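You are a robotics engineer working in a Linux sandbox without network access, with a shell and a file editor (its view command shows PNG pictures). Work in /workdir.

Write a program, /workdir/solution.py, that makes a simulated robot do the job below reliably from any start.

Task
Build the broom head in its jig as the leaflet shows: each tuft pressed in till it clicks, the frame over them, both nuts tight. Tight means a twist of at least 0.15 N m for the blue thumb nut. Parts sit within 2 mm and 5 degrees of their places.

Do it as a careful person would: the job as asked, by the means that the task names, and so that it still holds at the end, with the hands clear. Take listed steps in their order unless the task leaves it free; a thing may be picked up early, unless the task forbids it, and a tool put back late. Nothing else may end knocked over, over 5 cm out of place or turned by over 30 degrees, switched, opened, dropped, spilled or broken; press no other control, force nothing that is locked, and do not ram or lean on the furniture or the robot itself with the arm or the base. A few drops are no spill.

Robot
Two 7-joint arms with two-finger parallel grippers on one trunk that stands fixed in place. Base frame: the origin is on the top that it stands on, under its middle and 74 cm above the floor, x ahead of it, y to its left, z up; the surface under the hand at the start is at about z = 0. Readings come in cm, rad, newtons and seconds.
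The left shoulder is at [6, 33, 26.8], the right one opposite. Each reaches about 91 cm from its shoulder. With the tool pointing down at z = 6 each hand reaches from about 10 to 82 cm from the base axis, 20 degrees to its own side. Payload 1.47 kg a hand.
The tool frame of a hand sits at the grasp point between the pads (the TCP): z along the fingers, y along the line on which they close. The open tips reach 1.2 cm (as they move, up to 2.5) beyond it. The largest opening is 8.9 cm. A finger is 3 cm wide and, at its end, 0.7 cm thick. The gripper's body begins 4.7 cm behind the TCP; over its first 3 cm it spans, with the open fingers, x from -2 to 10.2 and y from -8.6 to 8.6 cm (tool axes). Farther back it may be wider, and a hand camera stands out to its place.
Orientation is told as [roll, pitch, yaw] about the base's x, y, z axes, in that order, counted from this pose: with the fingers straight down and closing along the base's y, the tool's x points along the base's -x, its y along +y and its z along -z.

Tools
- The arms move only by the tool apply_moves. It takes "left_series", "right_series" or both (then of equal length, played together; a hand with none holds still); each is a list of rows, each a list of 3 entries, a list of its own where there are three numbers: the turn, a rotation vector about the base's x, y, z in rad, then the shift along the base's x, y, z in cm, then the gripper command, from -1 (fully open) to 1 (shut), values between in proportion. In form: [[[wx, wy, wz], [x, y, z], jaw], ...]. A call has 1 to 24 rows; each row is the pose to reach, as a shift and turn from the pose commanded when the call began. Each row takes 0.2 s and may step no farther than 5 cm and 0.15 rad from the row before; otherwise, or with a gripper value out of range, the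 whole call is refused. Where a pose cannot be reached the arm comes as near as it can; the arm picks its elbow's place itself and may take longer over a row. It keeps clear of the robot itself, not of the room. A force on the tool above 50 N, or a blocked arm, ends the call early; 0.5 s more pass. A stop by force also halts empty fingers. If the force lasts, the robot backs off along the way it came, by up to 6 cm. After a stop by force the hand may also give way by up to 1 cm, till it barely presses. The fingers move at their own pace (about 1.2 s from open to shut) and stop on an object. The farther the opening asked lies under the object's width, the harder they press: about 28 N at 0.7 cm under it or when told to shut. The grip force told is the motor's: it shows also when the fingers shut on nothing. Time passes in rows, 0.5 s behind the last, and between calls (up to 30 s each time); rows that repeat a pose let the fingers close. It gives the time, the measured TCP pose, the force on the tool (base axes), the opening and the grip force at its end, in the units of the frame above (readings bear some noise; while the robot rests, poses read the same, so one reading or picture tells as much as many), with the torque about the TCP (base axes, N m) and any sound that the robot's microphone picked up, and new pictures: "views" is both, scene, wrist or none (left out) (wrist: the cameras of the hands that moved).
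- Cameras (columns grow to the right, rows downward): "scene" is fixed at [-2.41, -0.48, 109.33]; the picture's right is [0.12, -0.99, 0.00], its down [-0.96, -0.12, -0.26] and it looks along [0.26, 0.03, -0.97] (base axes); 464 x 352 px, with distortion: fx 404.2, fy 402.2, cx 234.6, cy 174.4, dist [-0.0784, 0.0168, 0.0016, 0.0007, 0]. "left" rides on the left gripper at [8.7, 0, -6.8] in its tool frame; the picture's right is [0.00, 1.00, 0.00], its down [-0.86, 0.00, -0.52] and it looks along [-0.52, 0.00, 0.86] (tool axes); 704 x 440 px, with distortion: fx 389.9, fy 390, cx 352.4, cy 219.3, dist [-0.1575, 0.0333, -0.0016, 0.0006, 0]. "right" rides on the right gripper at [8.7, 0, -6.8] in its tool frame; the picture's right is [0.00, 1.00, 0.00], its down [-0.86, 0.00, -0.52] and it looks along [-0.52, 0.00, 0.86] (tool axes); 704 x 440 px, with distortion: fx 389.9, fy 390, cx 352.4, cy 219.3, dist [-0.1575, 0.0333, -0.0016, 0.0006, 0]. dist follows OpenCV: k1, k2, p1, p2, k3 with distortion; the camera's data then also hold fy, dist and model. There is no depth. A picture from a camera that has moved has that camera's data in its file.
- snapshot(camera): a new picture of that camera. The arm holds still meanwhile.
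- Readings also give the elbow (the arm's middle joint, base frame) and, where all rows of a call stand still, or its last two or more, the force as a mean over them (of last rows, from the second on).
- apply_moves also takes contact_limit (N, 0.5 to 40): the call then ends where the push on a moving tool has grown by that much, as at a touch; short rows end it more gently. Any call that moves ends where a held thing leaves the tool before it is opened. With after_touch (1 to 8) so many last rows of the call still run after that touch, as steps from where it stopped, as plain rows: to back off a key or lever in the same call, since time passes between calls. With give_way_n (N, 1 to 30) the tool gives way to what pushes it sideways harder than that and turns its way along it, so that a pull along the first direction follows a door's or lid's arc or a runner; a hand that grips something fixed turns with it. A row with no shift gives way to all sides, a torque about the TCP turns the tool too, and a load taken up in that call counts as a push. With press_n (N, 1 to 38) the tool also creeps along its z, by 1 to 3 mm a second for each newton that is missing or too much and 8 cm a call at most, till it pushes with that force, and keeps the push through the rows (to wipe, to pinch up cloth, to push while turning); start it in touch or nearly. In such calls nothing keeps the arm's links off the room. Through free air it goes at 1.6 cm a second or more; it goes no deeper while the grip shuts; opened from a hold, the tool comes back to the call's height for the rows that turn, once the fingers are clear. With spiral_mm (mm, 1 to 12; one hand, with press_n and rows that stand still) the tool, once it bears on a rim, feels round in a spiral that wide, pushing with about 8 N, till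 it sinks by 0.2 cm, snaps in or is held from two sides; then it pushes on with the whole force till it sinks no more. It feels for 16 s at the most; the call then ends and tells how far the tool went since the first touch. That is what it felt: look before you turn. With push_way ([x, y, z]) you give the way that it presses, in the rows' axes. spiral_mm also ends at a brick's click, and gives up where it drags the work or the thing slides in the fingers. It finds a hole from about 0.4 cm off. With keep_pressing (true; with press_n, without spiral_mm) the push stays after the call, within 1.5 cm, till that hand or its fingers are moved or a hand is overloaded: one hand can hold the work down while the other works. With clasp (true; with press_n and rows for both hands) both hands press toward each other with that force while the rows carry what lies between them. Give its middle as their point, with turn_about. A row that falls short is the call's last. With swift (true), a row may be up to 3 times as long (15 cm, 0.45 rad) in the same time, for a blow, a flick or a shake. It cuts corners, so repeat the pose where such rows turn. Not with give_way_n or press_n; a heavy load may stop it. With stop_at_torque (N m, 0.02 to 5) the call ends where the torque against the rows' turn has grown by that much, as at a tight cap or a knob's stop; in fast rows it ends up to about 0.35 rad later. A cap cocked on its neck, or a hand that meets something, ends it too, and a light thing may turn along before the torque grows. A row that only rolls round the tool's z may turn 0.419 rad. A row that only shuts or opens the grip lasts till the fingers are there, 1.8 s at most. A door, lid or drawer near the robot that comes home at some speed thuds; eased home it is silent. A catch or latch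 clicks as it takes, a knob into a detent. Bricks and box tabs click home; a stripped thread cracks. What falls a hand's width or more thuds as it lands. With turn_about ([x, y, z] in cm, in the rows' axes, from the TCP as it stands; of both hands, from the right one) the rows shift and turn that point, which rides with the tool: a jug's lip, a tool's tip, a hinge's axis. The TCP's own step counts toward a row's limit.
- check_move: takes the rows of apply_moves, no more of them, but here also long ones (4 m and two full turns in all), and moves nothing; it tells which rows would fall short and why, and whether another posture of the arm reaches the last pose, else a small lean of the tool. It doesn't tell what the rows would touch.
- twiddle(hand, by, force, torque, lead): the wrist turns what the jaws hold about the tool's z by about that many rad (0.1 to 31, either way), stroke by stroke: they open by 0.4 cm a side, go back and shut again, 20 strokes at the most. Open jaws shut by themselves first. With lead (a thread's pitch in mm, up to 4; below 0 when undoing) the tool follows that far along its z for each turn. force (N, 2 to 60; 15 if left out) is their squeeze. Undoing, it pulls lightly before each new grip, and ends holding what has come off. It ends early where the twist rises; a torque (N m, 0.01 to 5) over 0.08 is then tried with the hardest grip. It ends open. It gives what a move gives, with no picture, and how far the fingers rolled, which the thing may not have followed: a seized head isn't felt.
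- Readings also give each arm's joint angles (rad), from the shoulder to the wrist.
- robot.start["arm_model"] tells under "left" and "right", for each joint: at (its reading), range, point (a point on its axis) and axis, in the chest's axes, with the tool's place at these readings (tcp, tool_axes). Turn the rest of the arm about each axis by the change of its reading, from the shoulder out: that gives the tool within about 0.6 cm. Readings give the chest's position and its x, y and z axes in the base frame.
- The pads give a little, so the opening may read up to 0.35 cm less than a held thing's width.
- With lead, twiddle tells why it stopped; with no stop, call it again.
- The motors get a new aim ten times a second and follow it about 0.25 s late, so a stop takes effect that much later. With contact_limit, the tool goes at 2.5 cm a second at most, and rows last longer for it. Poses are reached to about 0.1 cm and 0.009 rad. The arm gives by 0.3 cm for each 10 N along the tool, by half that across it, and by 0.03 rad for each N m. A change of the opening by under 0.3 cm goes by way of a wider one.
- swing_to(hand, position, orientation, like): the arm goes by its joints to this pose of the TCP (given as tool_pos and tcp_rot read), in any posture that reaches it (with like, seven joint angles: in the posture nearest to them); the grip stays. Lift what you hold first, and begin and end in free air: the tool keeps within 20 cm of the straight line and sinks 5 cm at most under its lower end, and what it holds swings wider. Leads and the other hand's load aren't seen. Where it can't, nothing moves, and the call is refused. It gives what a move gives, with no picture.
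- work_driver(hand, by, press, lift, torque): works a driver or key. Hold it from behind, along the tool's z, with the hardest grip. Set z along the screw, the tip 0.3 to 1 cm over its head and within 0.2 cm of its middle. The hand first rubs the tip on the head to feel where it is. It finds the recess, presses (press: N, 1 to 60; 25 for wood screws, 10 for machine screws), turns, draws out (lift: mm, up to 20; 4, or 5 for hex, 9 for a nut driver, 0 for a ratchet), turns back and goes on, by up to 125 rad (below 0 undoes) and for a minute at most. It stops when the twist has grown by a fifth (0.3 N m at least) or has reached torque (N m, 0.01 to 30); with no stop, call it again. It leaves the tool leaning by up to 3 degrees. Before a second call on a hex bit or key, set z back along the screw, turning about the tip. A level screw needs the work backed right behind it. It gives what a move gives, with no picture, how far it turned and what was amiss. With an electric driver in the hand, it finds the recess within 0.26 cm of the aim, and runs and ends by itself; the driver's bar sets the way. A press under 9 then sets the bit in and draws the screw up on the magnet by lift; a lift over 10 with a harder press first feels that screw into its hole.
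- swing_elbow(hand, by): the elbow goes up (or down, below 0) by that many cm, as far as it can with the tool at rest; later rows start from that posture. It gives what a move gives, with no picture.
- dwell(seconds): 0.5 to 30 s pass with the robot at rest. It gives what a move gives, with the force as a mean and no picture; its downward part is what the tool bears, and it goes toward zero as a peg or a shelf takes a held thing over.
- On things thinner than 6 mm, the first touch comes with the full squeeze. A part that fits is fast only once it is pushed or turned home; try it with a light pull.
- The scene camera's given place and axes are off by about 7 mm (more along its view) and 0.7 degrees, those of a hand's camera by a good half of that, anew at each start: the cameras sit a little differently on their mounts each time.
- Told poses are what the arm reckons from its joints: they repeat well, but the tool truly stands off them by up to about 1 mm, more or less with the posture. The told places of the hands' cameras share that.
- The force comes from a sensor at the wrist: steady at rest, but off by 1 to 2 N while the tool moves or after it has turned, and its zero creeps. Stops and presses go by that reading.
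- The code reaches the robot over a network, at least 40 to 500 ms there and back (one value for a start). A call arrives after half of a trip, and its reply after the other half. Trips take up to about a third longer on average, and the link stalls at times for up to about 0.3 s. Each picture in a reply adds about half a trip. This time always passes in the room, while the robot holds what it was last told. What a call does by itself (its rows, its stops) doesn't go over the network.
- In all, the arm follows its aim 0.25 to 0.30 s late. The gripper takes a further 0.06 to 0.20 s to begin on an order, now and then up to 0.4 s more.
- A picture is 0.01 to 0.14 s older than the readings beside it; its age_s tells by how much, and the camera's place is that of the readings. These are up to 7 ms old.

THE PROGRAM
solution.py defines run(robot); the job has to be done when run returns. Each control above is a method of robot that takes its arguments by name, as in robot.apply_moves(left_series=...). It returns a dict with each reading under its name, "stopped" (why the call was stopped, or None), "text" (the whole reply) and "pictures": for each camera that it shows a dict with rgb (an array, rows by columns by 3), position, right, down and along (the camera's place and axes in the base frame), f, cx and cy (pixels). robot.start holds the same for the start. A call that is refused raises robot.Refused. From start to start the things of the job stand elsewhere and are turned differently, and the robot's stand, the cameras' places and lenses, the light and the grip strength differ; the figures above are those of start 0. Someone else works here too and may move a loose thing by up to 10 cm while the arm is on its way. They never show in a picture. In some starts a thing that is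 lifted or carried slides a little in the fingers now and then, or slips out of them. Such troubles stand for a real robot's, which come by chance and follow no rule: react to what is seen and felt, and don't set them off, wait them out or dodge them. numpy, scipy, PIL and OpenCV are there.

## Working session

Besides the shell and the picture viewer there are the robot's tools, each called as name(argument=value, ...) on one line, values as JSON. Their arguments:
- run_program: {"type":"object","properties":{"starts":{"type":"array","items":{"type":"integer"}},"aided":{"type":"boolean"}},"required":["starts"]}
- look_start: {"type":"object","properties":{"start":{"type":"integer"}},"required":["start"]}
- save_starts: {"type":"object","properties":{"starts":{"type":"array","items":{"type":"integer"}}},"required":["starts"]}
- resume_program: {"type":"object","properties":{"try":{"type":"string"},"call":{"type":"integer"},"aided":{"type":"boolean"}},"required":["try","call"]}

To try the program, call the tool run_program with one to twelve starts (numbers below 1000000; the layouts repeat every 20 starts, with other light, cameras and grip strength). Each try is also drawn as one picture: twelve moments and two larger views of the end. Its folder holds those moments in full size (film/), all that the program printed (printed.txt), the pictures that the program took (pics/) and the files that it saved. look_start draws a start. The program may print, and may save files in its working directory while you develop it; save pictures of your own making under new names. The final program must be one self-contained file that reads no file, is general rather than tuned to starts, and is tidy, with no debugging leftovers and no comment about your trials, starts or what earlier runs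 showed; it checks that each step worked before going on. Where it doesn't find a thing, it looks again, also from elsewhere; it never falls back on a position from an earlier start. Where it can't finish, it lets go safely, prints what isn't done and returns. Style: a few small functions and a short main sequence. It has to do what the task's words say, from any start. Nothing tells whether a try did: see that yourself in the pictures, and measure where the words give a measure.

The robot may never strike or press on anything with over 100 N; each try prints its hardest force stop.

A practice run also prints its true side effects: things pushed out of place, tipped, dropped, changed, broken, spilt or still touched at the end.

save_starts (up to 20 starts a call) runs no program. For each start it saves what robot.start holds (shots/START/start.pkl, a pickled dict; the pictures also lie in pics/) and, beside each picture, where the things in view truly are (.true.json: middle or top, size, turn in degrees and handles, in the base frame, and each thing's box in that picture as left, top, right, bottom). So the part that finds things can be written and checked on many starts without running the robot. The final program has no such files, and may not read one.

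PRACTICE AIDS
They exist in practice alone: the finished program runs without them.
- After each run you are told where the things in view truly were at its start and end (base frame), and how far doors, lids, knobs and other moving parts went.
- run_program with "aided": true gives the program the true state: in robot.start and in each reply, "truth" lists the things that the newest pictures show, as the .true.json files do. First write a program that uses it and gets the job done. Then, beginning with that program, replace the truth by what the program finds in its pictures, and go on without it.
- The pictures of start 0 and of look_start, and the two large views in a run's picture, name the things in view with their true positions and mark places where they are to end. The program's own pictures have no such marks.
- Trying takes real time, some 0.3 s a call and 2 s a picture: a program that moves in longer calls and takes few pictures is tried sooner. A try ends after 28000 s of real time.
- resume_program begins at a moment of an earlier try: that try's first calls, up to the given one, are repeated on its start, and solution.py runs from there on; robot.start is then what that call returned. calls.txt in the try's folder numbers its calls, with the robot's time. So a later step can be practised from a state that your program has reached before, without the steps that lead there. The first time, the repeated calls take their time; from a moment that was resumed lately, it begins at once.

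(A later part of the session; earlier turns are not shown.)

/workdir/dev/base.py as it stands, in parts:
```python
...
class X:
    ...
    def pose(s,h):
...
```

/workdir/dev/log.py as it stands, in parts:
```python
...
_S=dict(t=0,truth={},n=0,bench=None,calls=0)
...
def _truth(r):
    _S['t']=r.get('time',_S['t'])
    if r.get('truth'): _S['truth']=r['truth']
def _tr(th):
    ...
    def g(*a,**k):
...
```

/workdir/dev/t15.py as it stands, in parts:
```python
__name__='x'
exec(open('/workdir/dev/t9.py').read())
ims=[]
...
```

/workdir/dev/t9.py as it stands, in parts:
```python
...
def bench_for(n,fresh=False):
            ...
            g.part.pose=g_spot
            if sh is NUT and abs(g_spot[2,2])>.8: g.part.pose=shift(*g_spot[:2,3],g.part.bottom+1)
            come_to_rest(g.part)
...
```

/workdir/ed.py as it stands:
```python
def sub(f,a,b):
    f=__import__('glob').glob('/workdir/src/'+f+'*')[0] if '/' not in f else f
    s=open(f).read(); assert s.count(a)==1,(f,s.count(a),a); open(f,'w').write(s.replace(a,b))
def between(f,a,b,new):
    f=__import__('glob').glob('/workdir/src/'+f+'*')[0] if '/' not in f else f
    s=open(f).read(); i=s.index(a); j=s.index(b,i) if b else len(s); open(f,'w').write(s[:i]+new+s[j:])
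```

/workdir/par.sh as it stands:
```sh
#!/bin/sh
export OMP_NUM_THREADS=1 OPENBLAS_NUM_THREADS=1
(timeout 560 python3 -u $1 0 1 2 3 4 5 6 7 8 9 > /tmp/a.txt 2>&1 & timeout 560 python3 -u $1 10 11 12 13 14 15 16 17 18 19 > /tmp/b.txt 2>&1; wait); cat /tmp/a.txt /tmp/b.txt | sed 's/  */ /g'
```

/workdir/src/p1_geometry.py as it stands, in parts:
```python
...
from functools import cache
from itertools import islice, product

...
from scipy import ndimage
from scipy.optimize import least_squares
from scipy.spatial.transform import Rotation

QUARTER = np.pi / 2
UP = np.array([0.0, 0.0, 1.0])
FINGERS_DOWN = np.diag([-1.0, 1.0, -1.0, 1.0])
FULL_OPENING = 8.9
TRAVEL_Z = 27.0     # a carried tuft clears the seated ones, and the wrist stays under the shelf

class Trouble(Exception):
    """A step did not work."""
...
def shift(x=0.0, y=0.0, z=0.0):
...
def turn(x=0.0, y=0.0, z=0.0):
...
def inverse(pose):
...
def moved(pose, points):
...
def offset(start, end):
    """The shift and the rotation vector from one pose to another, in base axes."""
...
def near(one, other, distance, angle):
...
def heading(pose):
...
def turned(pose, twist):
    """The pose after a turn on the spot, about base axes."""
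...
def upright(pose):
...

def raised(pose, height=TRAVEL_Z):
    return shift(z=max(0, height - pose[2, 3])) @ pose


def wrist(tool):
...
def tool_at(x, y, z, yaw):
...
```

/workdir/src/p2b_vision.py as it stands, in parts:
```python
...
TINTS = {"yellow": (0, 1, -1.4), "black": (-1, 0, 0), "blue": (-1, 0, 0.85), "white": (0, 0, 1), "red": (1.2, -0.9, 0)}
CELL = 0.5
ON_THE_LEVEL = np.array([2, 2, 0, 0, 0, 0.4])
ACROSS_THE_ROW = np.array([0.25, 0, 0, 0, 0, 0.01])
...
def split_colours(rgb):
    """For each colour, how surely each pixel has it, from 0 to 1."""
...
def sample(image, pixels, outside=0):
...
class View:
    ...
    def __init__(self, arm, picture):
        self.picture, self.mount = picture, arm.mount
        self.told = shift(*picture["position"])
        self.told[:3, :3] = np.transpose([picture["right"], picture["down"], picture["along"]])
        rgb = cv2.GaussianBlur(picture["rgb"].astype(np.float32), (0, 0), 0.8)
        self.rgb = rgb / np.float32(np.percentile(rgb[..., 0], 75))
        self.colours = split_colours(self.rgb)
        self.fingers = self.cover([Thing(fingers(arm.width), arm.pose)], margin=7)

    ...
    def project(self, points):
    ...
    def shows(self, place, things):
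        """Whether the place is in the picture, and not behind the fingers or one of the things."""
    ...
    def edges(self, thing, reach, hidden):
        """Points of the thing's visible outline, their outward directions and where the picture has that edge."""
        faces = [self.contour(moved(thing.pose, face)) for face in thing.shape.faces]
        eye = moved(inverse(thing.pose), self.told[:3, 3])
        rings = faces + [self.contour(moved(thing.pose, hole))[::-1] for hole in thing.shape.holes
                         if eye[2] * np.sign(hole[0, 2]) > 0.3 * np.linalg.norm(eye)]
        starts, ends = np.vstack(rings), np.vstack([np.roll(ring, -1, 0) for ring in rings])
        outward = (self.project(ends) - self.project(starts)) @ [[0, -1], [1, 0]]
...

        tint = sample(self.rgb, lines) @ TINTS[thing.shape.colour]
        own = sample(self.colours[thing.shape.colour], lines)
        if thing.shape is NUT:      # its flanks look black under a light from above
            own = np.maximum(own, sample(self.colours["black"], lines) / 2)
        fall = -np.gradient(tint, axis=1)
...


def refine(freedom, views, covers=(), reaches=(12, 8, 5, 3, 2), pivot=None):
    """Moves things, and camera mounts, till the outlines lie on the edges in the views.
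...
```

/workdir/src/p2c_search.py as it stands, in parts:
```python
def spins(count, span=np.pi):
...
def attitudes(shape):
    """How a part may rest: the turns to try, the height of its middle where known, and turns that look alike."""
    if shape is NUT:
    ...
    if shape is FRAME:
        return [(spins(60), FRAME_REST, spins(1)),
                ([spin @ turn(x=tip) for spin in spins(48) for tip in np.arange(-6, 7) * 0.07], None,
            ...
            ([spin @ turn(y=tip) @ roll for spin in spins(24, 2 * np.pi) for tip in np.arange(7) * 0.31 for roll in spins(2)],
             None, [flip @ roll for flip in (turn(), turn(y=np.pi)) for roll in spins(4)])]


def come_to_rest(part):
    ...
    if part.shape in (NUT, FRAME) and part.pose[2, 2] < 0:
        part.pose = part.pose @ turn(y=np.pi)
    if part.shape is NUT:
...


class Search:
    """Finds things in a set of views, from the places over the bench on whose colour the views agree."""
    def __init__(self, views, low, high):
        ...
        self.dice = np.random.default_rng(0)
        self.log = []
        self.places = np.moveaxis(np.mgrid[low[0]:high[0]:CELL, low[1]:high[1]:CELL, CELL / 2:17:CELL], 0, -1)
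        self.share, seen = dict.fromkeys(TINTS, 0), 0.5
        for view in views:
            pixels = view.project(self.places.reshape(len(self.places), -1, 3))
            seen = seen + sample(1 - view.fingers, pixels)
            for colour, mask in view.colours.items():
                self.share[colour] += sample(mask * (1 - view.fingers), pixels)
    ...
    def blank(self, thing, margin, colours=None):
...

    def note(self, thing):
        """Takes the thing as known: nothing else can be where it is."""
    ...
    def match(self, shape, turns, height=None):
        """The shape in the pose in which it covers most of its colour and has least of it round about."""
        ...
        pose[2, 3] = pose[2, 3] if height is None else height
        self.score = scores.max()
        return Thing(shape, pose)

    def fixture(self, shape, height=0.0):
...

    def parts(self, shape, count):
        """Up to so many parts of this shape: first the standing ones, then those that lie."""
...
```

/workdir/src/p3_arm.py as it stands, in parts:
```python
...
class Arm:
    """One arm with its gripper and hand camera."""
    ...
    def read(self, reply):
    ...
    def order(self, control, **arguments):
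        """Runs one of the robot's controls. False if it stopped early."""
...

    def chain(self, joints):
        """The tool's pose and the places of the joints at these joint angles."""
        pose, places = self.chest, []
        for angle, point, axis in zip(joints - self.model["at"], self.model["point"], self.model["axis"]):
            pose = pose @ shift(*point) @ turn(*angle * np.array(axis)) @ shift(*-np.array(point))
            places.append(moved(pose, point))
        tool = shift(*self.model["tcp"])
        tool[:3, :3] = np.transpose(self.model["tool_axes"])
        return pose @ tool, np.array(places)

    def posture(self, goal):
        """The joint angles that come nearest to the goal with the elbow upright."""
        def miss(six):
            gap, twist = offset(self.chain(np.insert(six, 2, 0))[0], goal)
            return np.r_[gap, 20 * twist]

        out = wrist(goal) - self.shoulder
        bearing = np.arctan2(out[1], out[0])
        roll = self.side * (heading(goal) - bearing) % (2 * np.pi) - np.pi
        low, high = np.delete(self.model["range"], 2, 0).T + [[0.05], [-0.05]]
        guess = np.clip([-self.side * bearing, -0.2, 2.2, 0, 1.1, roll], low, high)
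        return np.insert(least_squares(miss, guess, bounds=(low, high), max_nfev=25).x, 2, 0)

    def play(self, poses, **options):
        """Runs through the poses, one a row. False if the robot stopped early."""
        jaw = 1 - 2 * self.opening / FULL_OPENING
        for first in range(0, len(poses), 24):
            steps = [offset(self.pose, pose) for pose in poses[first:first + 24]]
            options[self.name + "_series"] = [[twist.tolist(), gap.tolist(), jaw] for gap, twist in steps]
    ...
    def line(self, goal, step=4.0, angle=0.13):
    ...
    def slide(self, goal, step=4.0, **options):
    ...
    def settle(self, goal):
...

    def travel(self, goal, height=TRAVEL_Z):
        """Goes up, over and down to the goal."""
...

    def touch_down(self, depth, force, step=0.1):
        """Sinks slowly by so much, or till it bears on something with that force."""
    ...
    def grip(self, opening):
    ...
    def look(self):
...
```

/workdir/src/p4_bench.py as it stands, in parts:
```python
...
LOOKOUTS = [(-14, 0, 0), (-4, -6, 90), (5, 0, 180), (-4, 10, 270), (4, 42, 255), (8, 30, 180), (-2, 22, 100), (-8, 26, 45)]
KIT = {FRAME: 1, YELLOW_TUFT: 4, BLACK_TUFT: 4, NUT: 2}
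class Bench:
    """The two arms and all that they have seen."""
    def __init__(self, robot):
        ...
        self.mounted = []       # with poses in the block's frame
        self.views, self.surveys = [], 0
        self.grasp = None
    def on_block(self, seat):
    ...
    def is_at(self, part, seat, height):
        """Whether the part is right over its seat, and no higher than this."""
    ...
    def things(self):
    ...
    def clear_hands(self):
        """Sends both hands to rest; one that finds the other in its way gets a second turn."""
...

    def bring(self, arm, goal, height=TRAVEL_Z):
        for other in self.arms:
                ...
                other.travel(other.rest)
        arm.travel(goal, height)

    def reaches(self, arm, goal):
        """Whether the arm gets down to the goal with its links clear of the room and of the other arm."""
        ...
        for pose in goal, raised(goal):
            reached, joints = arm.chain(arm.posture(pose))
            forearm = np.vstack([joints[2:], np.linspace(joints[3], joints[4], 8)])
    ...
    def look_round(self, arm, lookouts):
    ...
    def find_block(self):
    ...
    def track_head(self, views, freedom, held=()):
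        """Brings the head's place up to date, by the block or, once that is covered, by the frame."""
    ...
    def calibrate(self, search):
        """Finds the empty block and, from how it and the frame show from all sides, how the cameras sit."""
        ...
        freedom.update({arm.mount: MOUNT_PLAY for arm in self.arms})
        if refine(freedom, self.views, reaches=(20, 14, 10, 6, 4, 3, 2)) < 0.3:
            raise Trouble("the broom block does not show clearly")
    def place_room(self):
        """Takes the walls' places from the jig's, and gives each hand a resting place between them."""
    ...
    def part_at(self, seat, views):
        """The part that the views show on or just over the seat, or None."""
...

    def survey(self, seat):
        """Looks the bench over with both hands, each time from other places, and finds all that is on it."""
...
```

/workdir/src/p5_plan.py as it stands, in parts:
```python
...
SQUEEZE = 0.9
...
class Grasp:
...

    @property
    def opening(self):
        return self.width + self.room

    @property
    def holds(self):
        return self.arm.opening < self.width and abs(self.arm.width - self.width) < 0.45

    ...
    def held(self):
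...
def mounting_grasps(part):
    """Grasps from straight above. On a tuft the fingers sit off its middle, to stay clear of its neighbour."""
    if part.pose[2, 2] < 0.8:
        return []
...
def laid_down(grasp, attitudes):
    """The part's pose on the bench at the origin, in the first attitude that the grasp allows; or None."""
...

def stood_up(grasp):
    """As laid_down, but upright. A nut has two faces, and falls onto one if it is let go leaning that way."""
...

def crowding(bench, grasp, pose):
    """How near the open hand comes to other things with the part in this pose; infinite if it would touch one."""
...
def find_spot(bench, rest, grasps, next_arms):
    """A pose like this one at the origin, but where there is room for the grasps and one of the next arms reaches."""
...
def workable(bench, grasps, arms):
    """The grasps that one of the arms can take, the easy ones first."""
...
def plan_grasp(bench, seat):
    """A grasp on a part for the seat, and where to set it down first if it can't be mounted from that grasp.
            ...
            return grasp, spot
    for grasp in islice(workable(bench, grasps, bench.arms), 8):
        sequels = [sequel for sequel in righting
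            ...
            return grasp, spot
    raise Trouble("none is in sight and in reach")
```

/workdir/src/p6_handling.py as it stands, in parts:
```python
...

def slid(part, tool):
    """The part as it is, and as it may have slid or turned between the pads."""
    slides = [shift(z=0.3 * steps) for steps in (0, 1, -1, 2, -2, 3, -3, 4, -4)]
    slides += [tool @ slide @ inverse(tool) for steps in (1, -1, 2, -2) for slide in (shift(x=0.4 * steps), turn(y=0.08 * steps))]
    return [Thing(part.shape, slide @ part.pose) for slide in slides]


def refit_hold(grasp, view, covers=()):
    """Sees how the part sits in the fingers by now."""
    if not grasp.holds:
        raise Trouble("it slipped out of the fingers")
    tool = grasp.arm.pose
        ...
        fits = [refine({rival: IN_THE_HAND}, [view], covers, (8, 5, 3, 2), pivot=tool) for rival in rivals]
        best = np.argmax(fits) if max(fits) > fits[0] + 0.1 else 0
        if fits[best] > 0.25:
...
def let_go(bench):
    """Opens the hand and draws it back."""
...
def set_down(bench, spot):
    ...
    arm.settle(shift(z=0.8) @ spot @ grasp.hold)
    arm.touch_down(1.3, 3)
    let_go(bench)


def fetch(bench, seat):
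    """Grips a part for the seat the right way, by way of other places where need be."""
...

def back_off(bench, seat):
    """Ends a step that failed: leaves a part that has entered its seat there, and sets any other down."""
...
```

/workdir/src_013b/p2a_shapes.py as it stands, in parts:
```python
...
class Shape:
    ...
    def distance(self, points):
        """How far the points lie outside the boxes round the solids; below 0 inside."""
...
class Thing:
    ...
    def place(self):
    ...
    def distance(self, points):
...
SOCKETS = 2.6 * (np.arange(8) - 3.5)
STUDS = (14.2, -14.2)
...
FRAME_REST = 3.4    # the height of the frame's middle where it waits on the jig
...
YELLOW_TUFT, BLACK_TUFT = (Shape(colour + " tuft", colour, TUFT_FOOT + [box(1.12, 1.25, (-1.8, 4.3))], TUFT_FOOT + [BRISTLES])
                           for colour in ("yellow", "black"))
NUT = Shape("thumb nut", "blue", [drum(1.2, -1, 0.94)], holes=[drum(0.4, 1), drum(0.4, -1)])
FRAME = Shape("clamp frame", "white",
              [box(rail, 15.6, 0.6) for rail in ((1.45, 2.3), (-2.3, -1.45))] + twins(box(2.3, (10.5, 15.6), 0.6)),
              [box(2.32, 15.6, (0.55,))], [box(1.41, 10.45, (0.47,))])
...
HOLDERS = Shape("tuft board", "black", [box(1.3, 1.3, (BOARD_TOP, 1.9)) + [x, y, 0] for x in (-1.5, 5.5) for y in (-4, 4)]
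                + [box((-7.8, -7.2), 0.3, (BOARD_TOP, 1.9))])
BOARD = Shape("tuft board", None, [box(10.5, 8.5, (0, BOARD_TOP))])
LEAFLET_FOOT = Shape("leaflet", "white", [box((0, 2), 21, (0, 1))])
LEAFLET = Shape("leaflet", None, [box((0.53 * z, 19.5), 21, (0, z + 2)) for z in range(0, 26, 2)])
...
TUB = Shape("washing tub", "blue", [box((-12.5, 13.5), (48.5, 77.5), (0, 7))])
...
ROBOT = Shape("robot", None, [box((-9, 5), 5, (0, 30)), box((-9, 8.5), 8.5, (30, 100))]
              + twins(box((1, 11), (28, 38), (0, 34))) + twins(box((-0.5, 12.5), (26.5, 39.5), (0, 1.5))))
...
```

```bash
cd /workdir && cp -r src src_014 && python3 - <<'E'
from ed import *
# geometry
sub('p1','FULL_OPENING = 8.9\n','FLIP = np.diag([1.0, -1.0, -1.0, 1.0])\nFULL_OPENING = 8.9\n')
sub('p1','''def raised(pose, height=TRAVEL_Z):
    return shift(z=max(0, height - pose[2, 3])) @ pose''','''def raised(pose):
    return shift(z=max(0, TRAVEL_Z - pose[2, 3])) @ pose''')
# vision
sub('p2b','''        self.colours = split_colours(self.rgb)\n''','')
sub('p2b','''        tint = sample(self.rgb, lines) @ TINTS[thing.shape.colour]
        own = sample(self.colours[thing.shape.colour], lines)
''','''        rgb = sample(self.rgb, lines)
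        tint, colours = rgb @ TINTS[thing.shape.colour], split_colours(rgb)
        own = colours[thing.shape.colour]
''')
sub('p2b','np.maximum(own, sample(self.colours["black"], lines) / 2)','np.maximum(own, colours["black"] / 2)')
# search
sub('p2c','(spins(60), FRAME_REST, spins(1)),','(spins(60), FRAME_REST, [shift(y=along) for along in (0, 1, -1, 2, -2)]),')
sub('p2c','for flip in (turn(), turn(y=np.pi))','for flip in (turn(), FLIP)')
sub('p2c','part.pose = part.pose @ turn(y=np.pi)','part.pose = part.pose @ FLIP')
sub('p2c','        self.log = []\n','')
sub('p2c','        self.score = scores.max()\n','')
sub('p2c','dict.fromkeys(TINTS, 0), 0.5','dict.fromkeys(TINTS, 0), np.float32(0.5)')
sub('p2c','pixels = view.project(self.places.reshape(len(self.places), -1, 3))','pixels = np.float32([view.project(slab.reshape(-1, 3)) for slab in self.places])')
sub('p2c','view.colours.items()','split_colours(view.rgb).items()')
between('p2c','    def parts(self',None,'''    def parts(self, shape, count, earlier):
        """Up to so many parts of this shape: first the standing ones, then those that lie, then those that show badly."""
        found, unsure = [], []
        for turns, height, lookalikes in attitudes(shape):
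            whole = self.share[shape.colour].copy()
            for _ in range(count - len(found) + 6):
                if len(found) == count:
                    return found
                guess = self.match(shape, turns, height)
                part, fit = self.fit(guess, lookalikes, rounds=1 if height else 6)
                self.blank(guess, 0.7)
                if fit > 0.5:
                    found.append(self.note(part))
                else:
                    unsure.append((part, fit))
            self.share[shape.colour] = whole
            for part in found:
                self.blank(part, 1.2)
        unsure += [self.fit(replace(part), spins(1), rounds=6) for part in earlier if part.shape is shape]
        for part, fit in sorted(unsure, key=lambda pair: -pair[1]):
            if fit > 0.3 and len(found) < count and all(other.distance(part.place) > 0.5 for other in found):
                found.append(self.note(part))
        return found
''')
sub('p2c','''class Search:''','''def keep_face(nut, earlier):
    """The two faces of a nut look alike, so its top is taken to be on the side where it was before."""
    alike = [part for part in earlier if part.shape is NUT and near(part.pose, nut.pose, 6, np.inf)]
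    before = min(alike, key=lambda part: np.linalg.norm(part.place - nut.place), default=nut)
    if before.axis @ nut.axis < 0:
        nut.pose = nut.pose @ FLIP


class Search:''')
sub('p2a','''    @property
    def corners(self):
        return moved''','''    @property
    def axis(self):
        return self.pose[:3, 2]

    @property
    def corners(self):
        return moved''')
# arm
between('p3','    def travel(self','    def touch_down','''    def swing(self, goal, splits=2):
        """Goes to the goal by the joints; in two halves if the whole way is refused. False if it stopped early."""
        joints, angles = self.posture(goal), Rotation.from_matrix((goal @ FINGERS_DOWN)[:3, :3]).as_euler("xyz")
        try:
            return self.order(self.robot.swing_to, hand=self.name, position=goal[:3, 3].tolist(),
                              orientation=angles.tolist(), like=joints.tolist())
        except Trouble:
            if splits == 0:
                raise
        halfway = self.chain((self.joints + joints) / 2)[0]
        halfway[2, 3] = TRAVEL_Z
        return self.swing(halfway, splits - 1) and self.swing(goal, splits - 1)

    def travel(self, goal):
        """Goes up, over and down to the goal."""
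        if abs(self.pose[2, 3] - TRAVEL_Z) > 2:
            self.slide(shift(z=TRAVEL_Z - self.pose[2, 3]) @ self.pose)
        if self.swing(raised(goal)):
            self.slide(goal, step=2.5)
        if self.stopped or not near(self.pose, goal, 0.6, 0.04):
            raise Trouble(f"the {self.name} hand did not get there. {self.stopped}")

''')
# bench
sub('p4','self.views, self.surveys = [], 0','self.surveys = 0')
sub('p4','def bring(self, arm, goal, height=TRAVEL_Z):','def bring(self, arm, goal):')
sub('p4','arm.travel(goal, height)','arm.travel(goal)')
sub('p4','refine(freedom, self.views, reaches','refine(freedom, search.views, reaches')
between('p4','    def survey(self',None,'''    def find_fixtures(self, search):
        self.fixtures = [search.note(Thing(LEAFLET, search.fixture(LEAFLET_FOOT).pose))]
        for _ in range(2):
            holders = search.fixture(HOLDERS)
            refine({holders: ON_THE_LEVEL}, search.views, reaches=(6, 4, 2))
            self.fixtures += [search.note(holders), Thing(BOARD, holders.pose)]

    def find_all(self, search, seat):
        earlier, self.fixtures = self.loose, []
        self.loose = list(filter(None, [self.part_at(seat, search.views)]))
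        for thing in self.things():
            search.note(thing)
        search.blank(Thing(ROBOT, np.eye(4)), 2.5, TINTS)
        search.blank(Thing(TUB, self.block.pose @ np.diag([1, 1, 3, 1])), 1.2)
        self.find_fixtures(search)
        for shape, count in KIT.items():
            self.loose += search.parts(shape, count - sum(part.shape is shape for part in self.mounted + self.loose), earlier)
        for part in self.loose:
            if part.shape is NUT:
                keep_face(part, earlier)

    def survey(self, seat):
        """Looks the bench over with both hands, each time from other places, and finds all that is on it."""
        if self.block is None:
            self.block = self.find_block()
            self.place_room()
        elsewhere = np.array([2, 5, 30]) * (0, 1, -1, 2)[self.surveys % 4]
        self.surveys += 1
        views = [view for arm in self.arms for view in self.look_round(arm, LOOKOUTS + elsewhere)]
        area = (0, self.block.place[1] - 69), self.block.place[:2] + [34, 62]
        if self.mounted:
            self.track_head(views, ON_THE_LEVEL / 8)
        else:
            self.calibrate(Search(views, *area))
            self.place_room()
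        self.find_all(Search(views, *area), seat)
''')
# planner
between('p5','def stood_up(grasp)','def crowding','''def tipped(grasp, *angles):
    """The attitudes of the part when it is tipped from upright, to either side, about the line of closing."""
    return [turn(*sign * angle * grasp.hold[:3, 1]) for angle in angles for sign in (1, -1)]


def stood_up(grasp):
    """As laid_down, but upright. A nut falls onto its face if it is let go leaning that way."""
    return laid_down(grasp, tipped(grasp, 0, 0.53) if grasp.part.shape is NUT else [turn()])


def laid_aside(grasp):
    """As laid_down, but as the part lies now or, if that is upside down, on its side."""
    return laid_down(grasp, tipped(grasp, QUARTER, 1.83, 1.97) if grasp.part.axis[2] < -0.8 else [grasp.part.pose])


''')
sub('p5','if part.pose[2, 2] < 0.8:','if part.axis[2] < 0.8:')
between('p5','    for grasp in islice(workable(bench, grasps, bench.arms), 8):','    raise Trouble("none','''    shifting = [grasp for grasp in grasps if laid_aside(grasp) is not None]
    for grasp in islice(workable(bench, shifting, bench.arms), 8):
        sequels = [sequel for sequel in righting if sequel.part is grasp.part and laid_aside(sequel) is not None]
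        if (spot := find_spot(bench, laid_aside(grasp), [grasp] + sequels[:1], bench.arms)) is not None:
            return grasp, spot
''')
# handling
between('p6','def slid(part','def refit_hold','''def slid(part, tool):
    """The part as it is, and as it may have slid or turned between the pads."""
    slides = [shift(z=0.3 * steps) for steps in (0, 1, -1, 2, -2, 3, -3, 4, -4)]
    for steps in (1, -1, 2, -2):
        slides.append(tool @ shift(x=0.4 * steps) @ inverse(tool))
        if part.shape is not NUT:
            slides.append(tool @ turn(y=0.08 * steps) @ inverse(tool))
    return [Thing(part.shape, slide @ part.pose) for slide in slides]


''')
sub('p6','max(fits) > fits[0] + 0.1 else 0','max(fits) > fits[0] + min(0.1, 0.3 * (1 - fits[0])) else 0')
sub('p6','''    arm.touch_down(1.3, 3)
    let_go(bench)
''','''    arm.touch_down(1.3, 3)
    bench.loose.append(grasp.held)
    let_go(bench)
''')
between('p6','def back_off(',None,'''def places_to_leave(bench, grasp):
    """Where a held part can be put away: in the clear, if possible upright, or else where it came from."""
    for rest in stood_up(grasp), laid_down(grasp, [grasp.part.pose]):
        if grasp.part.shape is not FRAME and (spot := find_spot(bench, rest, [grasp], bench.arms)) is not None:
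            yield spot
    yield grasp.part.pose


def back_off(bench, seat):
    """Ends a step that failed: leaves a part that has entered its seat there, and sets any other down."""
    grasp = bench.grasp
    if grasp and grasp.holds and not bench.is_at(grasp.held, seat, INSIDE[seat.shape]):
        for spot in takewhile(lambda _: grasp.holds, places_to_leave(bench, grasp)):
            with suppress(Trouble):
                set_down(bench, spot)
        if grasp.holds:
            with suppress(Trouble):
                grasp.arm.touch_down(grasp.held.bottom + 0.5, 3, step=0.3)
    if bench.grasp:
        let_go(bench)

''')
sub('p1','from itertools import islice, product','from itertools import islice, product, takewhile')
E
cat > src/p7_task.py <<'E'

# ---------------------------------------------------------------- the job

# How far over its seat a part first meets the head, and how far at most once it is inside.
RIM = {YELLOW_TUFT: 0.9, BLACK_TUFT: 0.9, FRAME: 7.3, NUT: 1.5}
INSIDE = {YELLOW_TUFT: 0.5, BLACK_TUFT: 0.5, FRAME: 0.5, NUT: 1.1}
# Where to try for a hole, across and along the row, from where it shows.
PECKS = [(0, 0), (0, 0), (0, 0.14), (0, -0.14), (0.12, 0.07), (-0.12, -0.07), (0.12, -0.07), (-0.12, 0.07),
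         (0, 0.28), (0, -0.28), (0, 0.42), (0, -0.42)]
PITCH = 0.125
NUT_HOLD = 1.8      # the TCP's height over a seated nut while it is turned
SNUG, FIRM, TIGHT = 0.1, 0.21, 0.28     # N m
WRIST_RANGE = np.array([-2.95, 2.95])


class Fitting:
    """A held part on its way into its seat. The hand's camera faces the open end of the row."""

    def __init__(self, bench, seat):
        self.bench, self.seat, self.grasp, self.arm = bench, seat, bench.grasp, bench.grasp.arm
        self.side = np.sign(-heading(self.arm.pose) if self.inside or seat.shape is FRAME else seat.place[1])
        seat.pose = shift(*seat.place) @ turn(z=-self.side * QUARTER - heading(self.grasp.hold))

    @property
    def height(self):
        return self.grasp.held.place[2] - self.seat.place[2]

    @property
    def inside(self):
        return self.bench.is_at(self.grasp.held, self.seat, INSIDE[self.seat.shape])

    def tool(self, height, across=0.0, along=0.0):
        """The tool's pose with the part so high over its seat and so far aside."""
        return self.bench.block.pose @ shift(across, along, height) @ self.seat.pose @ self.grasp.hold

    def line_up(self):
        view = self.arm.look()
        hiders = [self.bench.on_block(seat) for seat in self.bench.mounted if self.seat.shape in (seat.shape, FRAME)]
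        refit_hold(self.grasp, view, hiders)
        if self.seat.shape is not FRAME:
            self.bench.track_head([view], ACROSS_THE_ROW, [self.grasp.held])

    def feel_in(self, force, beside=0.0):
        """Carries the part over and lowers it with a light touch; where it sticks, lifts it and tries next to there."""
        rim = RIM[self.seat.shape]
        self.bench.bring(self.arm, self.tool(rim + 2.5, 0, beside))
        for aside in PECKS:
            self.arm.settle(self.tool(rim + 2.5, 0, beside))
            self.line_up()
            self.arm.settle(self.tool(rim + 0.5, *aside))
            self.arm.touch_down(rim + 1, force)
            if self.inside or self.arm.heard_click:
                return
            if self.seat.shape not in (FRAME, NUT):     # a tuft sticks right at the rim
                self.grasp.hold = shift(z=self.height - rim) @ self.grasp.hold
            self.arm.slide(shift(z=rim + 1 - self.height) @ self.arm.pose, step=0.5)
        raise Trouble("it does not go in")

    def press(self):
        """Presses a tuft in till it clicks. It is lined up beside its socket, where its plug shows best."""
        for _ in range(3):
            if not self.inside:
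                self.feel_in(7, beside=2 * self.side)
            for force in (10, 18):
                self.arm.touch_down(self.height + 1, force)
                if any(arm.heard_click for arm in self.bench.arms):
                    return
            self.arm.slide(shift(z=1.5) @ self.arm.pose, step=0.2, contact_limit=6)
        raise Trouble("it does not click")

    def lower(self):
        """Lowers the frame over the tufts and the studs onto the block."""
        if not self.inside:
            self.feel_in(5)
        if self.height > 0.1:
            self.arm.touch_down(0.7, 8)

    def regrip(self, axis, yaw):
        self.arm.grip(self.grasp.width + 0.9)
        self.arm.play(self.arm.line(tool_at(*axis[:2], self.seat.place[2] + NUT_HOLD, yaw), angle=0.4), swift=True)
        self.arm.grip(self.grasp.width - SQUEEZE)
        if not self.grasp.holds:
            raise Trouble("it came off the stud")

    def stroke(self, angle, snug):
        """Turns the nut by the angle, in small steps once it is snug. Returns the twist that it takes at the end."""
        arm = self.arm
        slack, end = arm.twist, shift(z=-0.08) @ turned(arm.pose, angle * UP)
        if snug or not arm.play(arm.line(end, angle=0.2), swift=True, stop_at_torque=SNUG):
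            for _ in arm.line(end, angle=0.05):
                arm.play([turned(arm.pose, -0.05 * UP)])
                if arm.twist - slack > TIGHT:
                    break
        return arm.twist - slack

    def screw(self):
        """Runs a nut down in quarter turns, which keep the fingers clear of the tufts, and tightens it."""
        if not self.inside:
            self.feel_in(4)
        arm, axis, height, twist = self.arm, self.grasp.held.place, max(self.height, 0), 0
        stops = heading(arm.pose) - arm.side * arm.joints[6] + WRIST_RANGE
        start, finish = np.clip(heading(self.bench.block.pose) + QUARTER * (np.array([0.5, -0.5]) - self.side), *stops)
        for _ in range(int((height / PITCH + 3) * 2 * np.pi / max(start - finish, 0.5))):
            self.regrip(axis, start)
            before, twist = twist, self.stroke(finish - start, snug=twist > SNUG)
            if twist > TIGHT or min(before, twist) > FIRM:
                return
        if height > 0.4:
            raise Trouble("it does not get tight")
        self.grasp.hold, self.grasp.part.pose = FLIP @ tool_at(0, 0, NUT_HOLD, 0), self.grasp.part.pose @ FLIP
        arm.slide(shift(z=3) @ arm.pose, step=0.2, contact_limit=4)
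        raise Trouble("it slid down the stud and its thread does not take, so it has to be turned over")


def check_seated(bench, arm, seat):
    """Looks from all sides whether the part has gone all the way down."""
    views = bench.look_round(arm, LOOKOUTS[:4])
    part = bench.part_at(seat, views)
    if (part is None and seat.shape is FRAME) or (part and not bench.is_at(part, seat, 0.2)):
        raise Trouble("it is not all the way down")


def mount(bench, seat, drive_home):
    """Fetches a part and fits it. After a mishap, looks the bench over and tries again."""
    for arm in bench.arms:
        arm.heard_click = False
    for attempt in range(8):
        try:
            if attempt or not bench.mounted or seat.shape is FRAME:
                bench.survey(seat)
            fetch(bench, seat)
            fitting = Fitting(bench, seat)
            drive_home(fitting)
            let_go(bench)
            if seat.shape in (FRAME, NUT):
                check_seated(bench, fitting.arm, seat)
            bench.mounted.append(seat)
            return True
        except Trouble as trouble:
            print(f"Trouble with a {seat.shape.name}: {trouble}")
            back_off(bench, seat)
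    return False


def leaflet_steps():
    """The seats, in the block's frame and in the leaflet's order, each with what drives its part home."""
    return ([(Thing(YELLOW_TUFT, shift(0, y, 11.2)), Fitting.press) for y in SOCKETS[[3, 4, 2, 5]]]
            + [(Thing(BLACK_TUFT, shift(0, y, 11.2)), Fitting.press) for y in SOCKETS[[1, 0, 6, 7]]]
            + [(Thing(FRAME, shift(z=8.9)), Fitting.lower)]
            + [(Thing(NUT, shift(0, y, 10.5)), Fitting.screw) for y in STUDS])


def run(robot):
    bench, steps = Bench(robot), leaflet_steps()
    bench.clear_hands()
    while steps and mount(bench, *steps[0]):
        steps.pop(0)
    bench.clear_hands()
    print("Not fitted: " + ", ".join(seat.shape.name for seat, _ in steps) if steps else "The broom head is built.")
E
grep -h "touch (1.15, 7)" runs/014_start*/log.txt | sed 's/.*z [0-9.]*>//; s/ .*//' | sort -n | awk '{printf "%s ", $1}'; echo; grep -h -A3 "touch (1.15, 7)" runs/014_start54/log.txt | sed 's/  */ /g' | cut -c1-140 | head -24
```

```text
11.37 11.38 11.39 11.39 11.40 11.40 11.41 11.41 11.41 11.42 11.42 11.42 11.43 11.43 11.43 11.44 11.45 11.46 11.46 11.47 11.47 11.47 11.47 11.47 11.47 11.47 11.48 11.48 11.48 11.49 11.50 11.50 11.52 11.52 11.53 11.53 11.54 11.54 11.65 11.79 11.96 12.02 12.02 12.04 12.05 12.05 12.05 12.06 12.08 12.08 12.09 12.10 12.11 12.11 12.12 12.12 12.12 12.13 12.15 12.15 12.19 12.31 12.38 
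 260 501 touch (1.15, 7) z 12.53>11.45 xy [0.04 0.01] F [0.1 0.1 0. ] err [ 0.03 0.06 -0.05] tilt 1/0 dyaw 0
 261 504 . l snap stopped in row 9 (left hand): the force on the tool changed by as much as was asked; the commanded pose now lies on the ro
 261 504 touch (np.float64(1.2530013810551974), 10) z 11.45>11.19 xy [ 0.02 -0.06] F [-0.4 -0.1 0.4] err [ 0.05 -0. -0.01] tilt 0/0 dyaw 0
 263 507 -> True err [ 0.03 -0.03 0. ] tilt 0/0 dyaw 0 tw [-0.01, -0.03]
--
 545 1073 touch (1.15, 7) z 12.55>11.41 xy [0.04 0.03] F [-0.1 0. 0.2] err [-0.01 -0.13 0.11] tilt 1/0 dyaw 0
 546 1076 . r snap stopped in row 9 (right hand): the force on the tool changed by as much as was asked; the commanded pose now lies on the 
 546 1076 touch (np.float64(1.2082783577481777), 10) z 11.41>11.27 xy [0.01 0.04] F [-0.1 -0.4 0.7] err [-0. -0.1 0.07] tilt 0/0 dyaw 0
 548 1079 -> True err [-0.02 -0.14 0. ] tilt 0/0 dyaw 0 tw [-0.03, -0.01]
--
 655 1289 touch (1.15, 7) z 12.63>12.38 xy [ 0.02 -0.03] F [-0.3 -0.9 0.5] err [ 0.02 -0.1 0.28] tilt 1/0 dyaw 1
 661 1296 hold v122 0.66 0.76 1 d [-0.11 -0.04 -0.04] [ 0. -0.5 0. ] err [0.02 0.01 0.05] tilt 2/1 dyaw -0
 661 1296 head 0.89 [-0.01 0. ] -0.20 err [-0.03 -0.08 -
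 665 1304 touch (1.15, 7) z 12.52>11.39 xy [-0.02 0.03] F [0. 0.9 0.1] err [ 0.07 0.01 -0.01] tilt 2/0 dyaw -0
 666 1307 . r snap stopped in row 9 (right hand): the force on the tool changed by as much as was asked; the commanded pose now lies on the 
 666 1307 touch (np.float64(1.1923983582244926), 10) z 11.39>11.21 xy [0.07 0.04] F [1. 0.8 0.5] err [0.14 0.05 0.01] tilt 1/0 dyaw -0
 668 1310 -> True err [0.06 0.02 0. ] tilt 0/0 dyaw -0 tw [-0.02, -0.01]
--
 949 1864 touch (1.15, 7) z 12.66>11.65 xy [ 0.02 -0.02] F [-0.3 1.6 4.7] err [ 0.09 -0.07 0.45] tilt 1/0 dyaw 0
 950 1866 . r None stopped in row 7 (right hand): the force on the tool changed by as much as was asked; the commanded pose now lies on the 
 950 1866 touch (np.float64(1.4538342053578148), 10) z 11.65>11.64 xy [ 0.04 -0.05] F [0.1 0. 0.2] err [ 0.13 -0.12 0.44] tilt 0/0 dyaw 0
 952 1870 -> True err [ 0.05 -0.07 0. ] tilt 0/0 dyaw 0 tw [0.02, 0.0]
--
 978 1915 touch (1.15, 7) z 12.62>11.47 xy [-0.03 0.01] F [ 0. -0.1 -0.1] err [-0.05 -0.01 -0.03] tilt 0/0 dyaw 0
```

```bash
cd /workdir && python3 - <<'E'
from ed import *
sub('p7','''    part = bench.part_at(seat, views)
    if (part''','''    if seat.shape is NUT:
        bench.track_head(views, ON_THE_LEVEL / 8)
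    part = bench.part_at(seat, views)
    if (part''')
sub('dev/log.py',"    if r.get('truth'):","    if _S['t']>3600: raise RuntimeError('cap')\n    if r.get('truth'):")
sub('dev/t9.py',"if sh is NUT and abs(g_spot[2,2])>.8: g.part.pose=shift(*g_spot[:2,3],g.part.bottom+1)","if sh is NUT and g_spot[2,2]>.8: g.part.pose=shift(*g_spot[:2,3],g.part.bottom+1)")
sub('dev/t9.py',"    print()\n","    print('rss',__import__('resource').getrusage(0).ru_maxrss//1024)\n")
E
rm /tmp/bench*.pkl; ./par.sh dev/t9.py | cut -c1-150 | grep -E "==|FAIL|Error|blue|line"
```

```text
== 0 11 [39. 5.] 51s r1.5 r1.6 r1.1 r1.1 l1.3 l1.4 l1.6 l1.5 l5.0 r3.2 l3.1 rss 320
 blue l [44. 23. 1.] tilt 89>89 tool 23>23 cam -0.4 e 11.5 [55. 43. 1.] 16s
 blue l [55. 43. 1.] tilt 89>30 tool 0>58 cam -0.0 e 4.0 [55. 43. 1.] 2s
== 1 11 [39. 5.] 29s r1.1 r1.6 r1.6 r1.1 l1.3 l1.5 r1.5 l1.5 l4.9 l2.2 l3.4 rss 392
== 2 11 [39. -5.] 28s r1.2 r1.6 r1.1 r1.1 l1.0 l1.5 l1.6 r1.5 r5.0 r2.9 r2.7 rss 397
 blue l [21. 25. 1.] tilt 0>0 tool 23>23 cam 0.4 e 5.8 [18. -8. 1.] 41s
== 3 11 [40. -5.] 30s r1.4 r1.1 l1.4 r1.1 l1.1 l2.5 l3.1 l1.1 r5.1 r2.7 r4.3 rss 397
== 4 11 [34. 10.] 20s r0.9 r1.4 l1.6 r1.3 l1.3 l1.4 l2.0 l1.4 l5.4 r2.5 l2.7 rss 397
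 blue l [15. 24. 1.] tilt 0>0 tool 30>30 cam -0.5 e 8.2 [48. 45. 1.] 19s
== 5 11 [39. -5.] 38s r1.4 r1.7 r1.7 r1.0 l1.4 l1.7 r2.1 r1.4 r5.0 r4.3 r2.3 rss 406
 blue l [28. 31. 2.] tilt 0>0 tool 8>7 cam -0.1 e 5.5 [18. -2. 1.] 16s
== 6 11 [34. 10.] 22s r1.1 r1.3 r1.7 r1.1 l1.0 l1.4 == 10 11 [40. -5.] 29s r1.4 r1.5 r1.5 r2.0 l1.5 l1.9 l3.3 r1.4 r5.0 l4.4 r2.3 rss 316
 blue r [ 25. -33. 1.] tilt 0>0 tool 15>15 cam -0.3 e 5.6 [ 44. -49. 1.] 7s
== 11 11 [40. 15.] 33s r1.3 r1.4 r1.6 l2.7 l1.2 l1.4 l1.3 l1.4 l5.4 l4.4 r2.3 rss 388
 blue l [22. 38. 1.] tilt 0>0 tool 22>22 cam 0.4 e 6.0 [18. -3. 1.] 18s
== 12 11 [39. 5.] 30s r1.3 r1.3 l1.5 r1.2 l1.0 l1.7 l2.0 r1.5 l5.0 l2.7 l2.9 rss 392
 blue r [ 24. -22. 1.] tilt 0>0 tool 15>15 cam 0.3 e 5.5 [18. 8. 1.] 32s
 blue l [42. 24. 1.] tilt 86>30 tool 30>55 cam 0.0 e 17.6 [53. 34. 1.] 6s
== 13 11 [ 34. -10.] 44s r1.5 r2.5 r1.0 r1.0 l1.1 l1.5 r1.3 l1.2 r5.5 r4.2 l2.6 rss 392
 blue l [41. 10. 1.] tilt 86>86 tool 15>15 cam 0.3 e 5.9 [47. 19. 1.] 11s
 blue l [47. 19. 1.] tilt 86>30 tool 0>56 cam 0.0 e 3.5 [47. 19. 1.] 4s
== 14 11 [34. 15.] 32s r1.3 l1.4 r1.3 r1.4 l1.3 l1.4 l1.5 l1.5 r5.5 l2.7 r2.2 rss 392
== 15 11 [39. -5.] 25s r1.2 r1.4 r1.6 
```

```bash
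cd /workdir && cat > dev/t18.py <<'E'
__name__='x'
exec(open('/workdir/dev/t9.py').read())
import cProfile,pstats,resource
rss=lambda: resource.getrusage(0).ru_maxrss//1024
print('base',rss())
_i=Search.__init__
def i2(self,*a): print('pre',rss()); _i(self,*a); print('init',rss())
Search.__init__=i2
_m=Search.parts
def m2(self,*a): print('pre parts',rss()); return _m(self,*a)
Search.parts=m2
p=cProfile.Profile(); p.enable()
b,T=bench_for(2,True)
p.disable(); pstats.Stats(p).sort_stats('cumtime').print_stats(14)
print(rss())
b.loose=[p for p in b.loose if p.shape is NUT and p.place[1]>0]
p=cProfile.Profile(); p.enable()
plan_grasp(b,leaflet_steps()[-1][0])
p.disable(); pstats.Stats(p).sort_stats('cumtime').print_stats(14)
print(rss())
E
OMP_NUM_THREADS=1 python3 dev/t18.py | grep -v '^$' | sed 's/  */ /g; s#/usr.*/##' | cut -c1-100
```

```text
base 95
pre 179
init 230
pre 230
init 289
pre 289
init 289
pre parts 312
pre parts 312
pre parts 312
pre parts 312
 4765486 function calls (4765476 primitive calls) in 29.711 seconds
 Ordered by: cumulative time
 List reduced from 295 to 14 due to restriction <14>
 ncalls tottime percall cumtime percall filename:lineno(function)
 1 0.001 0.001 29.711 29.711 <string>:3(bench_for)
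 1 0.005 0.005 29.475 29.475 <string>:758(survey)
 1 0.000 0.000 19.402 19.402 <string>:744(find_all)
 4 0.000 0.000 13.588 3.397 /workdir/dev/t18.py:10(m2)
 4 0.002 0.000 13.588 3.397 <string>:477(parts)
 63 0.274 0.004 11.381 0.181 <string>:322(refine)
 11 0.005 0.000 9.336 0.849 <string>:461(fit)
 33 0.978 0.030 8.271 0.251 <string>:414(blank)
 44463 3.278 0.000 7.853 0.000 <string>:256(project)
 3 0.000 0.000 7.799 2.600 /workdir/dev/t18.py:7(i2)
 3 0.666 0.222 7.799 2.600 <string>:402(__init__)
 2702 1.153 0.000 7.656 0.003 <string>:292(edges)
 20 0.000 0.000 7.197 0.360 <string>:419(note)
 2315 0.008 0.000 7.075 0.003 <string>:157(distance)
312
 21723630 function calls (21716816 primitive calls) in 52.501 seconds
 Ordered by: cumulative time
 List reduced from 320 to 14 due to restriction <14>
 ncalls tottime percall cumtime percall filename:lineno(function)
 1 0.006 0.006 52.508 52.508 <string>:929(plan_grasp)
 3 0.020 0.007 49.961 16.654 <string>:920(workable)
 1242 0.044 0.000 45.749 0.037 <string>:668(reaches)
 767 0.050 0.000 44.538 0.058 <string>:552(posture)
 47222 0.528 0.000 35.688 0.001 <string>:554(miss)
312
```

```bash
cd /workdir && cp src/p3_arm.py /tmp/p3_old.py && python3 - <<'E'
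from ed import *
between('p2c','        self.share, seen = dict','    def note(','''        self.share = {colour: np.zeros(self.places.shape[:3], np.float32) for colour in TINTS}
        seen = np.full(self.places.shape[:3], 0.5, np.float32)
        for view, (row, slab) in product(views, enumerate(self.places)):
            pixels = view.project(slab)
            shown = sample(1 - view.fingers, pixels)
            seen[row] += shown
            for colour, sureness in split_colours(sample(view.rgb, pixels)).items():
                self.share[colour][row] += sureness * shown
        for hits in self.share.values():
            hits /= seen

    def blank(self, thing, margin, colours=None):
        span = np.array([thing.corners.min(0) - margin, thing.corners.max(0) + margin + CELL]) - self.places[0, 0, 0]
        around = tuple(slice(*ends) for ends in (span.T / CELL).clip(0).astype(int))
        outside = thing.distance(self.places[around]) > margin
        for colour in colours or [thing.shape.colour]:
            share = self.share[colour][around]
            share *= outside | (share <= 0.2)

''')
between('p3','    def chain(self','    def play(','''    def chain(self, joints):
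        """The tool's pose, and the places and axes of the joints, at these joint angles."""
        pose, places, axes = self.chest, [], []
        for angle, point, axis in zip(joints - self.model["at"], self.model["point"], self.model["axis"]):
            pose = pose @ shift(*point) @ turn(*angle * np.array(axis)) @ shift(*-np.array(point))
            places.append(moved(pose, point))
            axes.append(pose[:3, :3] @ axis)
        tool = shift(*self.model["tcp"])
        tool[:3, :3] = np.transpose(self.model["tool_axes"])
        return pose @ tool, np.array(places), np.array(axes)

    def posture(self, goal):
        """The joint angles that come nearest to the goal with the elbow upright, that is with the third joint at 0."""
        out = wrist(goal) - self.shoulder
        bearing = np.arctan2(out[1], out[0])
        roll = self.side * (heading(goal) - bearing) % (2 * np.pi) - np.pi
        low, high = np.transpose(self.model["range"]) + [[0.05], [-0.05]]
        joints = np.clip([-self.side * bearing, -0.2, 0, 2.2, 0, 1.1, roll], low, high)
        for _ in range(12):
            tool, places, axes = self.chain(joints)
            gap, twist = offset(tool, goal)
            slopes = np.c_[np.cross(axes, tool[:3, 3] - places), 20 * axes]
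            slopes[2] = 0
            step = np.linalg.solve(slopes @ slopes.T + np.eye(7), slopes @ np.r_[gap, 20 * twist])
            joints = np.clip(joints + step / max(1, 2 * abs(step).max()), low, high)
        return joints

''')
sub('p1','from scipy.optimize import least_squares\n','')
sub('p4','reached, joints = arm.chain','reached, joints, _ = arm.chain')
E
cat > dev/t19.py <<'E'
__name__='x'
exec(open('/workdir/dev/t9.py').read())
from scipy.optimize import least_squares
b,T=bench_for(2)
new=Arm.posture
def old(self, goal):
    def miss(six):
        gap, twist = offset(self.chain(np.insert(six, 2, 0))[0], goal)
        return np.r_[gap, 20 * twist]
    out = wrist(goal) - self.shoulder
    bearing = np.arctan2(out[1], out[0])
    roll = self.side * (heading(goal) - bearing) % (2 * np.pi) - np.pi
    low, high = np.delete(self.model["range"], 2, 0).T + [[0.05], [-0.05]]
    guess = np.clip([-self.side * bearing, -0.2, 2.2, 0, 1.1, roll], low, high)
    return np.insert(least_squares(miss, guess, bounds=(low, high), max_nfev=25).x, 2, 0)
r=np.random.default_rng(1); import collections; C=collections.Counter(); tt=[0,0]
for i in range(900):
    g=tool_at(r.uniform(5,60),r.uniform(-60,60),r.uniform(2,15),r.uniform(-3.14,3.14))@turn(y=r.uniform(-1.05,1.05)*(i%2))
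    arm=b.arms[int(g[1,3]<r.normal()*15)]; res=[]; q=[]
    for k,f in enumerate((old,new)):
        Arm.posture=f; t=time.time(); res.append(b.reaches(arm,g)); tt[k]+=time.time()-t; q.append(f(arm,g))
    C[tuple(res),all(res) and abs(q[0]-q[1]).max()>.02]+=1
print(C,tt)
E
OMP_NUM_THREADS=1 python3 dev/t19.py & OMP_NUM_THREADS=1 python3 dev/t18.py | grep -v '^$' | sed 's/  */ /g; s#/usr.*/##' | cut -c1-100 | grep -vE "Ordered|List|ncalls"; wait
```

```text
base 83
pre 167
init 196
pre 206
init 229
pre 244
init 244
pre parts 415
pre parts 415
pre parts 415
pre parts 415
 5082679 function calls (5082669 primitive calls) in 21.097 seconds
 1 0.001 0.001 21.097 21.097 <string>:3(bench_for)
 1 0.002 0.002 20.884 20.884 <string>:767(survey)
 1 0.000 0.000 10.497 10.497 <string>:753(find_all)
 63 0.236 0.004 9.481 0.150 <string>:321(refine)
 4 0.000 0.000 8.225 2.056 /workdir/dev/t18.py:10(m2)
 4 0.001 0.000 8.224 2.056 <string>:482(parts)
 3 0.000 0.000 8.186 2.729 /workdir/dev/t18.py:7(i2)
 3 0.801 0.267 8.186 2.729 <string>:401(__init__)
 11 0.004 0.000 7.465 0.679 <string>:466(fit)
 44463 2.678 0.000 6.538 0.000 <string>:255(project)
 2702 0.936 0.000 6.248 0.002 <string>:291(edges)
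 17990 0.041 0.000 2.926 0.000 <string>:237(sample)
 2233 0.112 0.000 2.798 0.001 <string>:336(outline)
 17990 2.759 0.000 2.759 0.000 {remap}
415
 7532934 function calls in 15.716 seconds
 1 0.004 0.004 15.721 15.721 <string>:938(plan_grasp)
 3 0.018 0.006 14.222 4.741 <string>:929(workable)
 1246 0.040 0.000 9.923 0.008 <string>:677(reaches)
 771 0.485 0.001 8.737 0.011 <string>:558(posture)
 24583 0.046 0.000 4.937 0.000 <string>:156(distance)
 10023 1.667 0.000 4.550 0.000 <string>:547(chain)
 2788 0.033 0.000 4.389 0.002 <string>:916(ways_to_take)
 1276 0.064 0.000 4.310 0.003 <string>:878(crowding)
 24583 1.031 0.000 4.101 0.000 <string>:126(distance)
 10023 0.773 0.000 2.468 0.000 <string>:54(offset)
 426860 2.071 0.000 2.071 0.000 {method 'reduce' of 'numpy.ufunc' objects}
 90481 0.358 0.000 1.620 0.000 <string>:35(turn)
 176958 0.105 0.000 1.320 0.000 {method 'max' of 'numpy.ndarray' objects}
415
Counter({((True, True), np.False_): 545, ((False, False), False): 354, ((True, True), np.True_): 1}) [39.01640200614929, 9.700889110565186]
```

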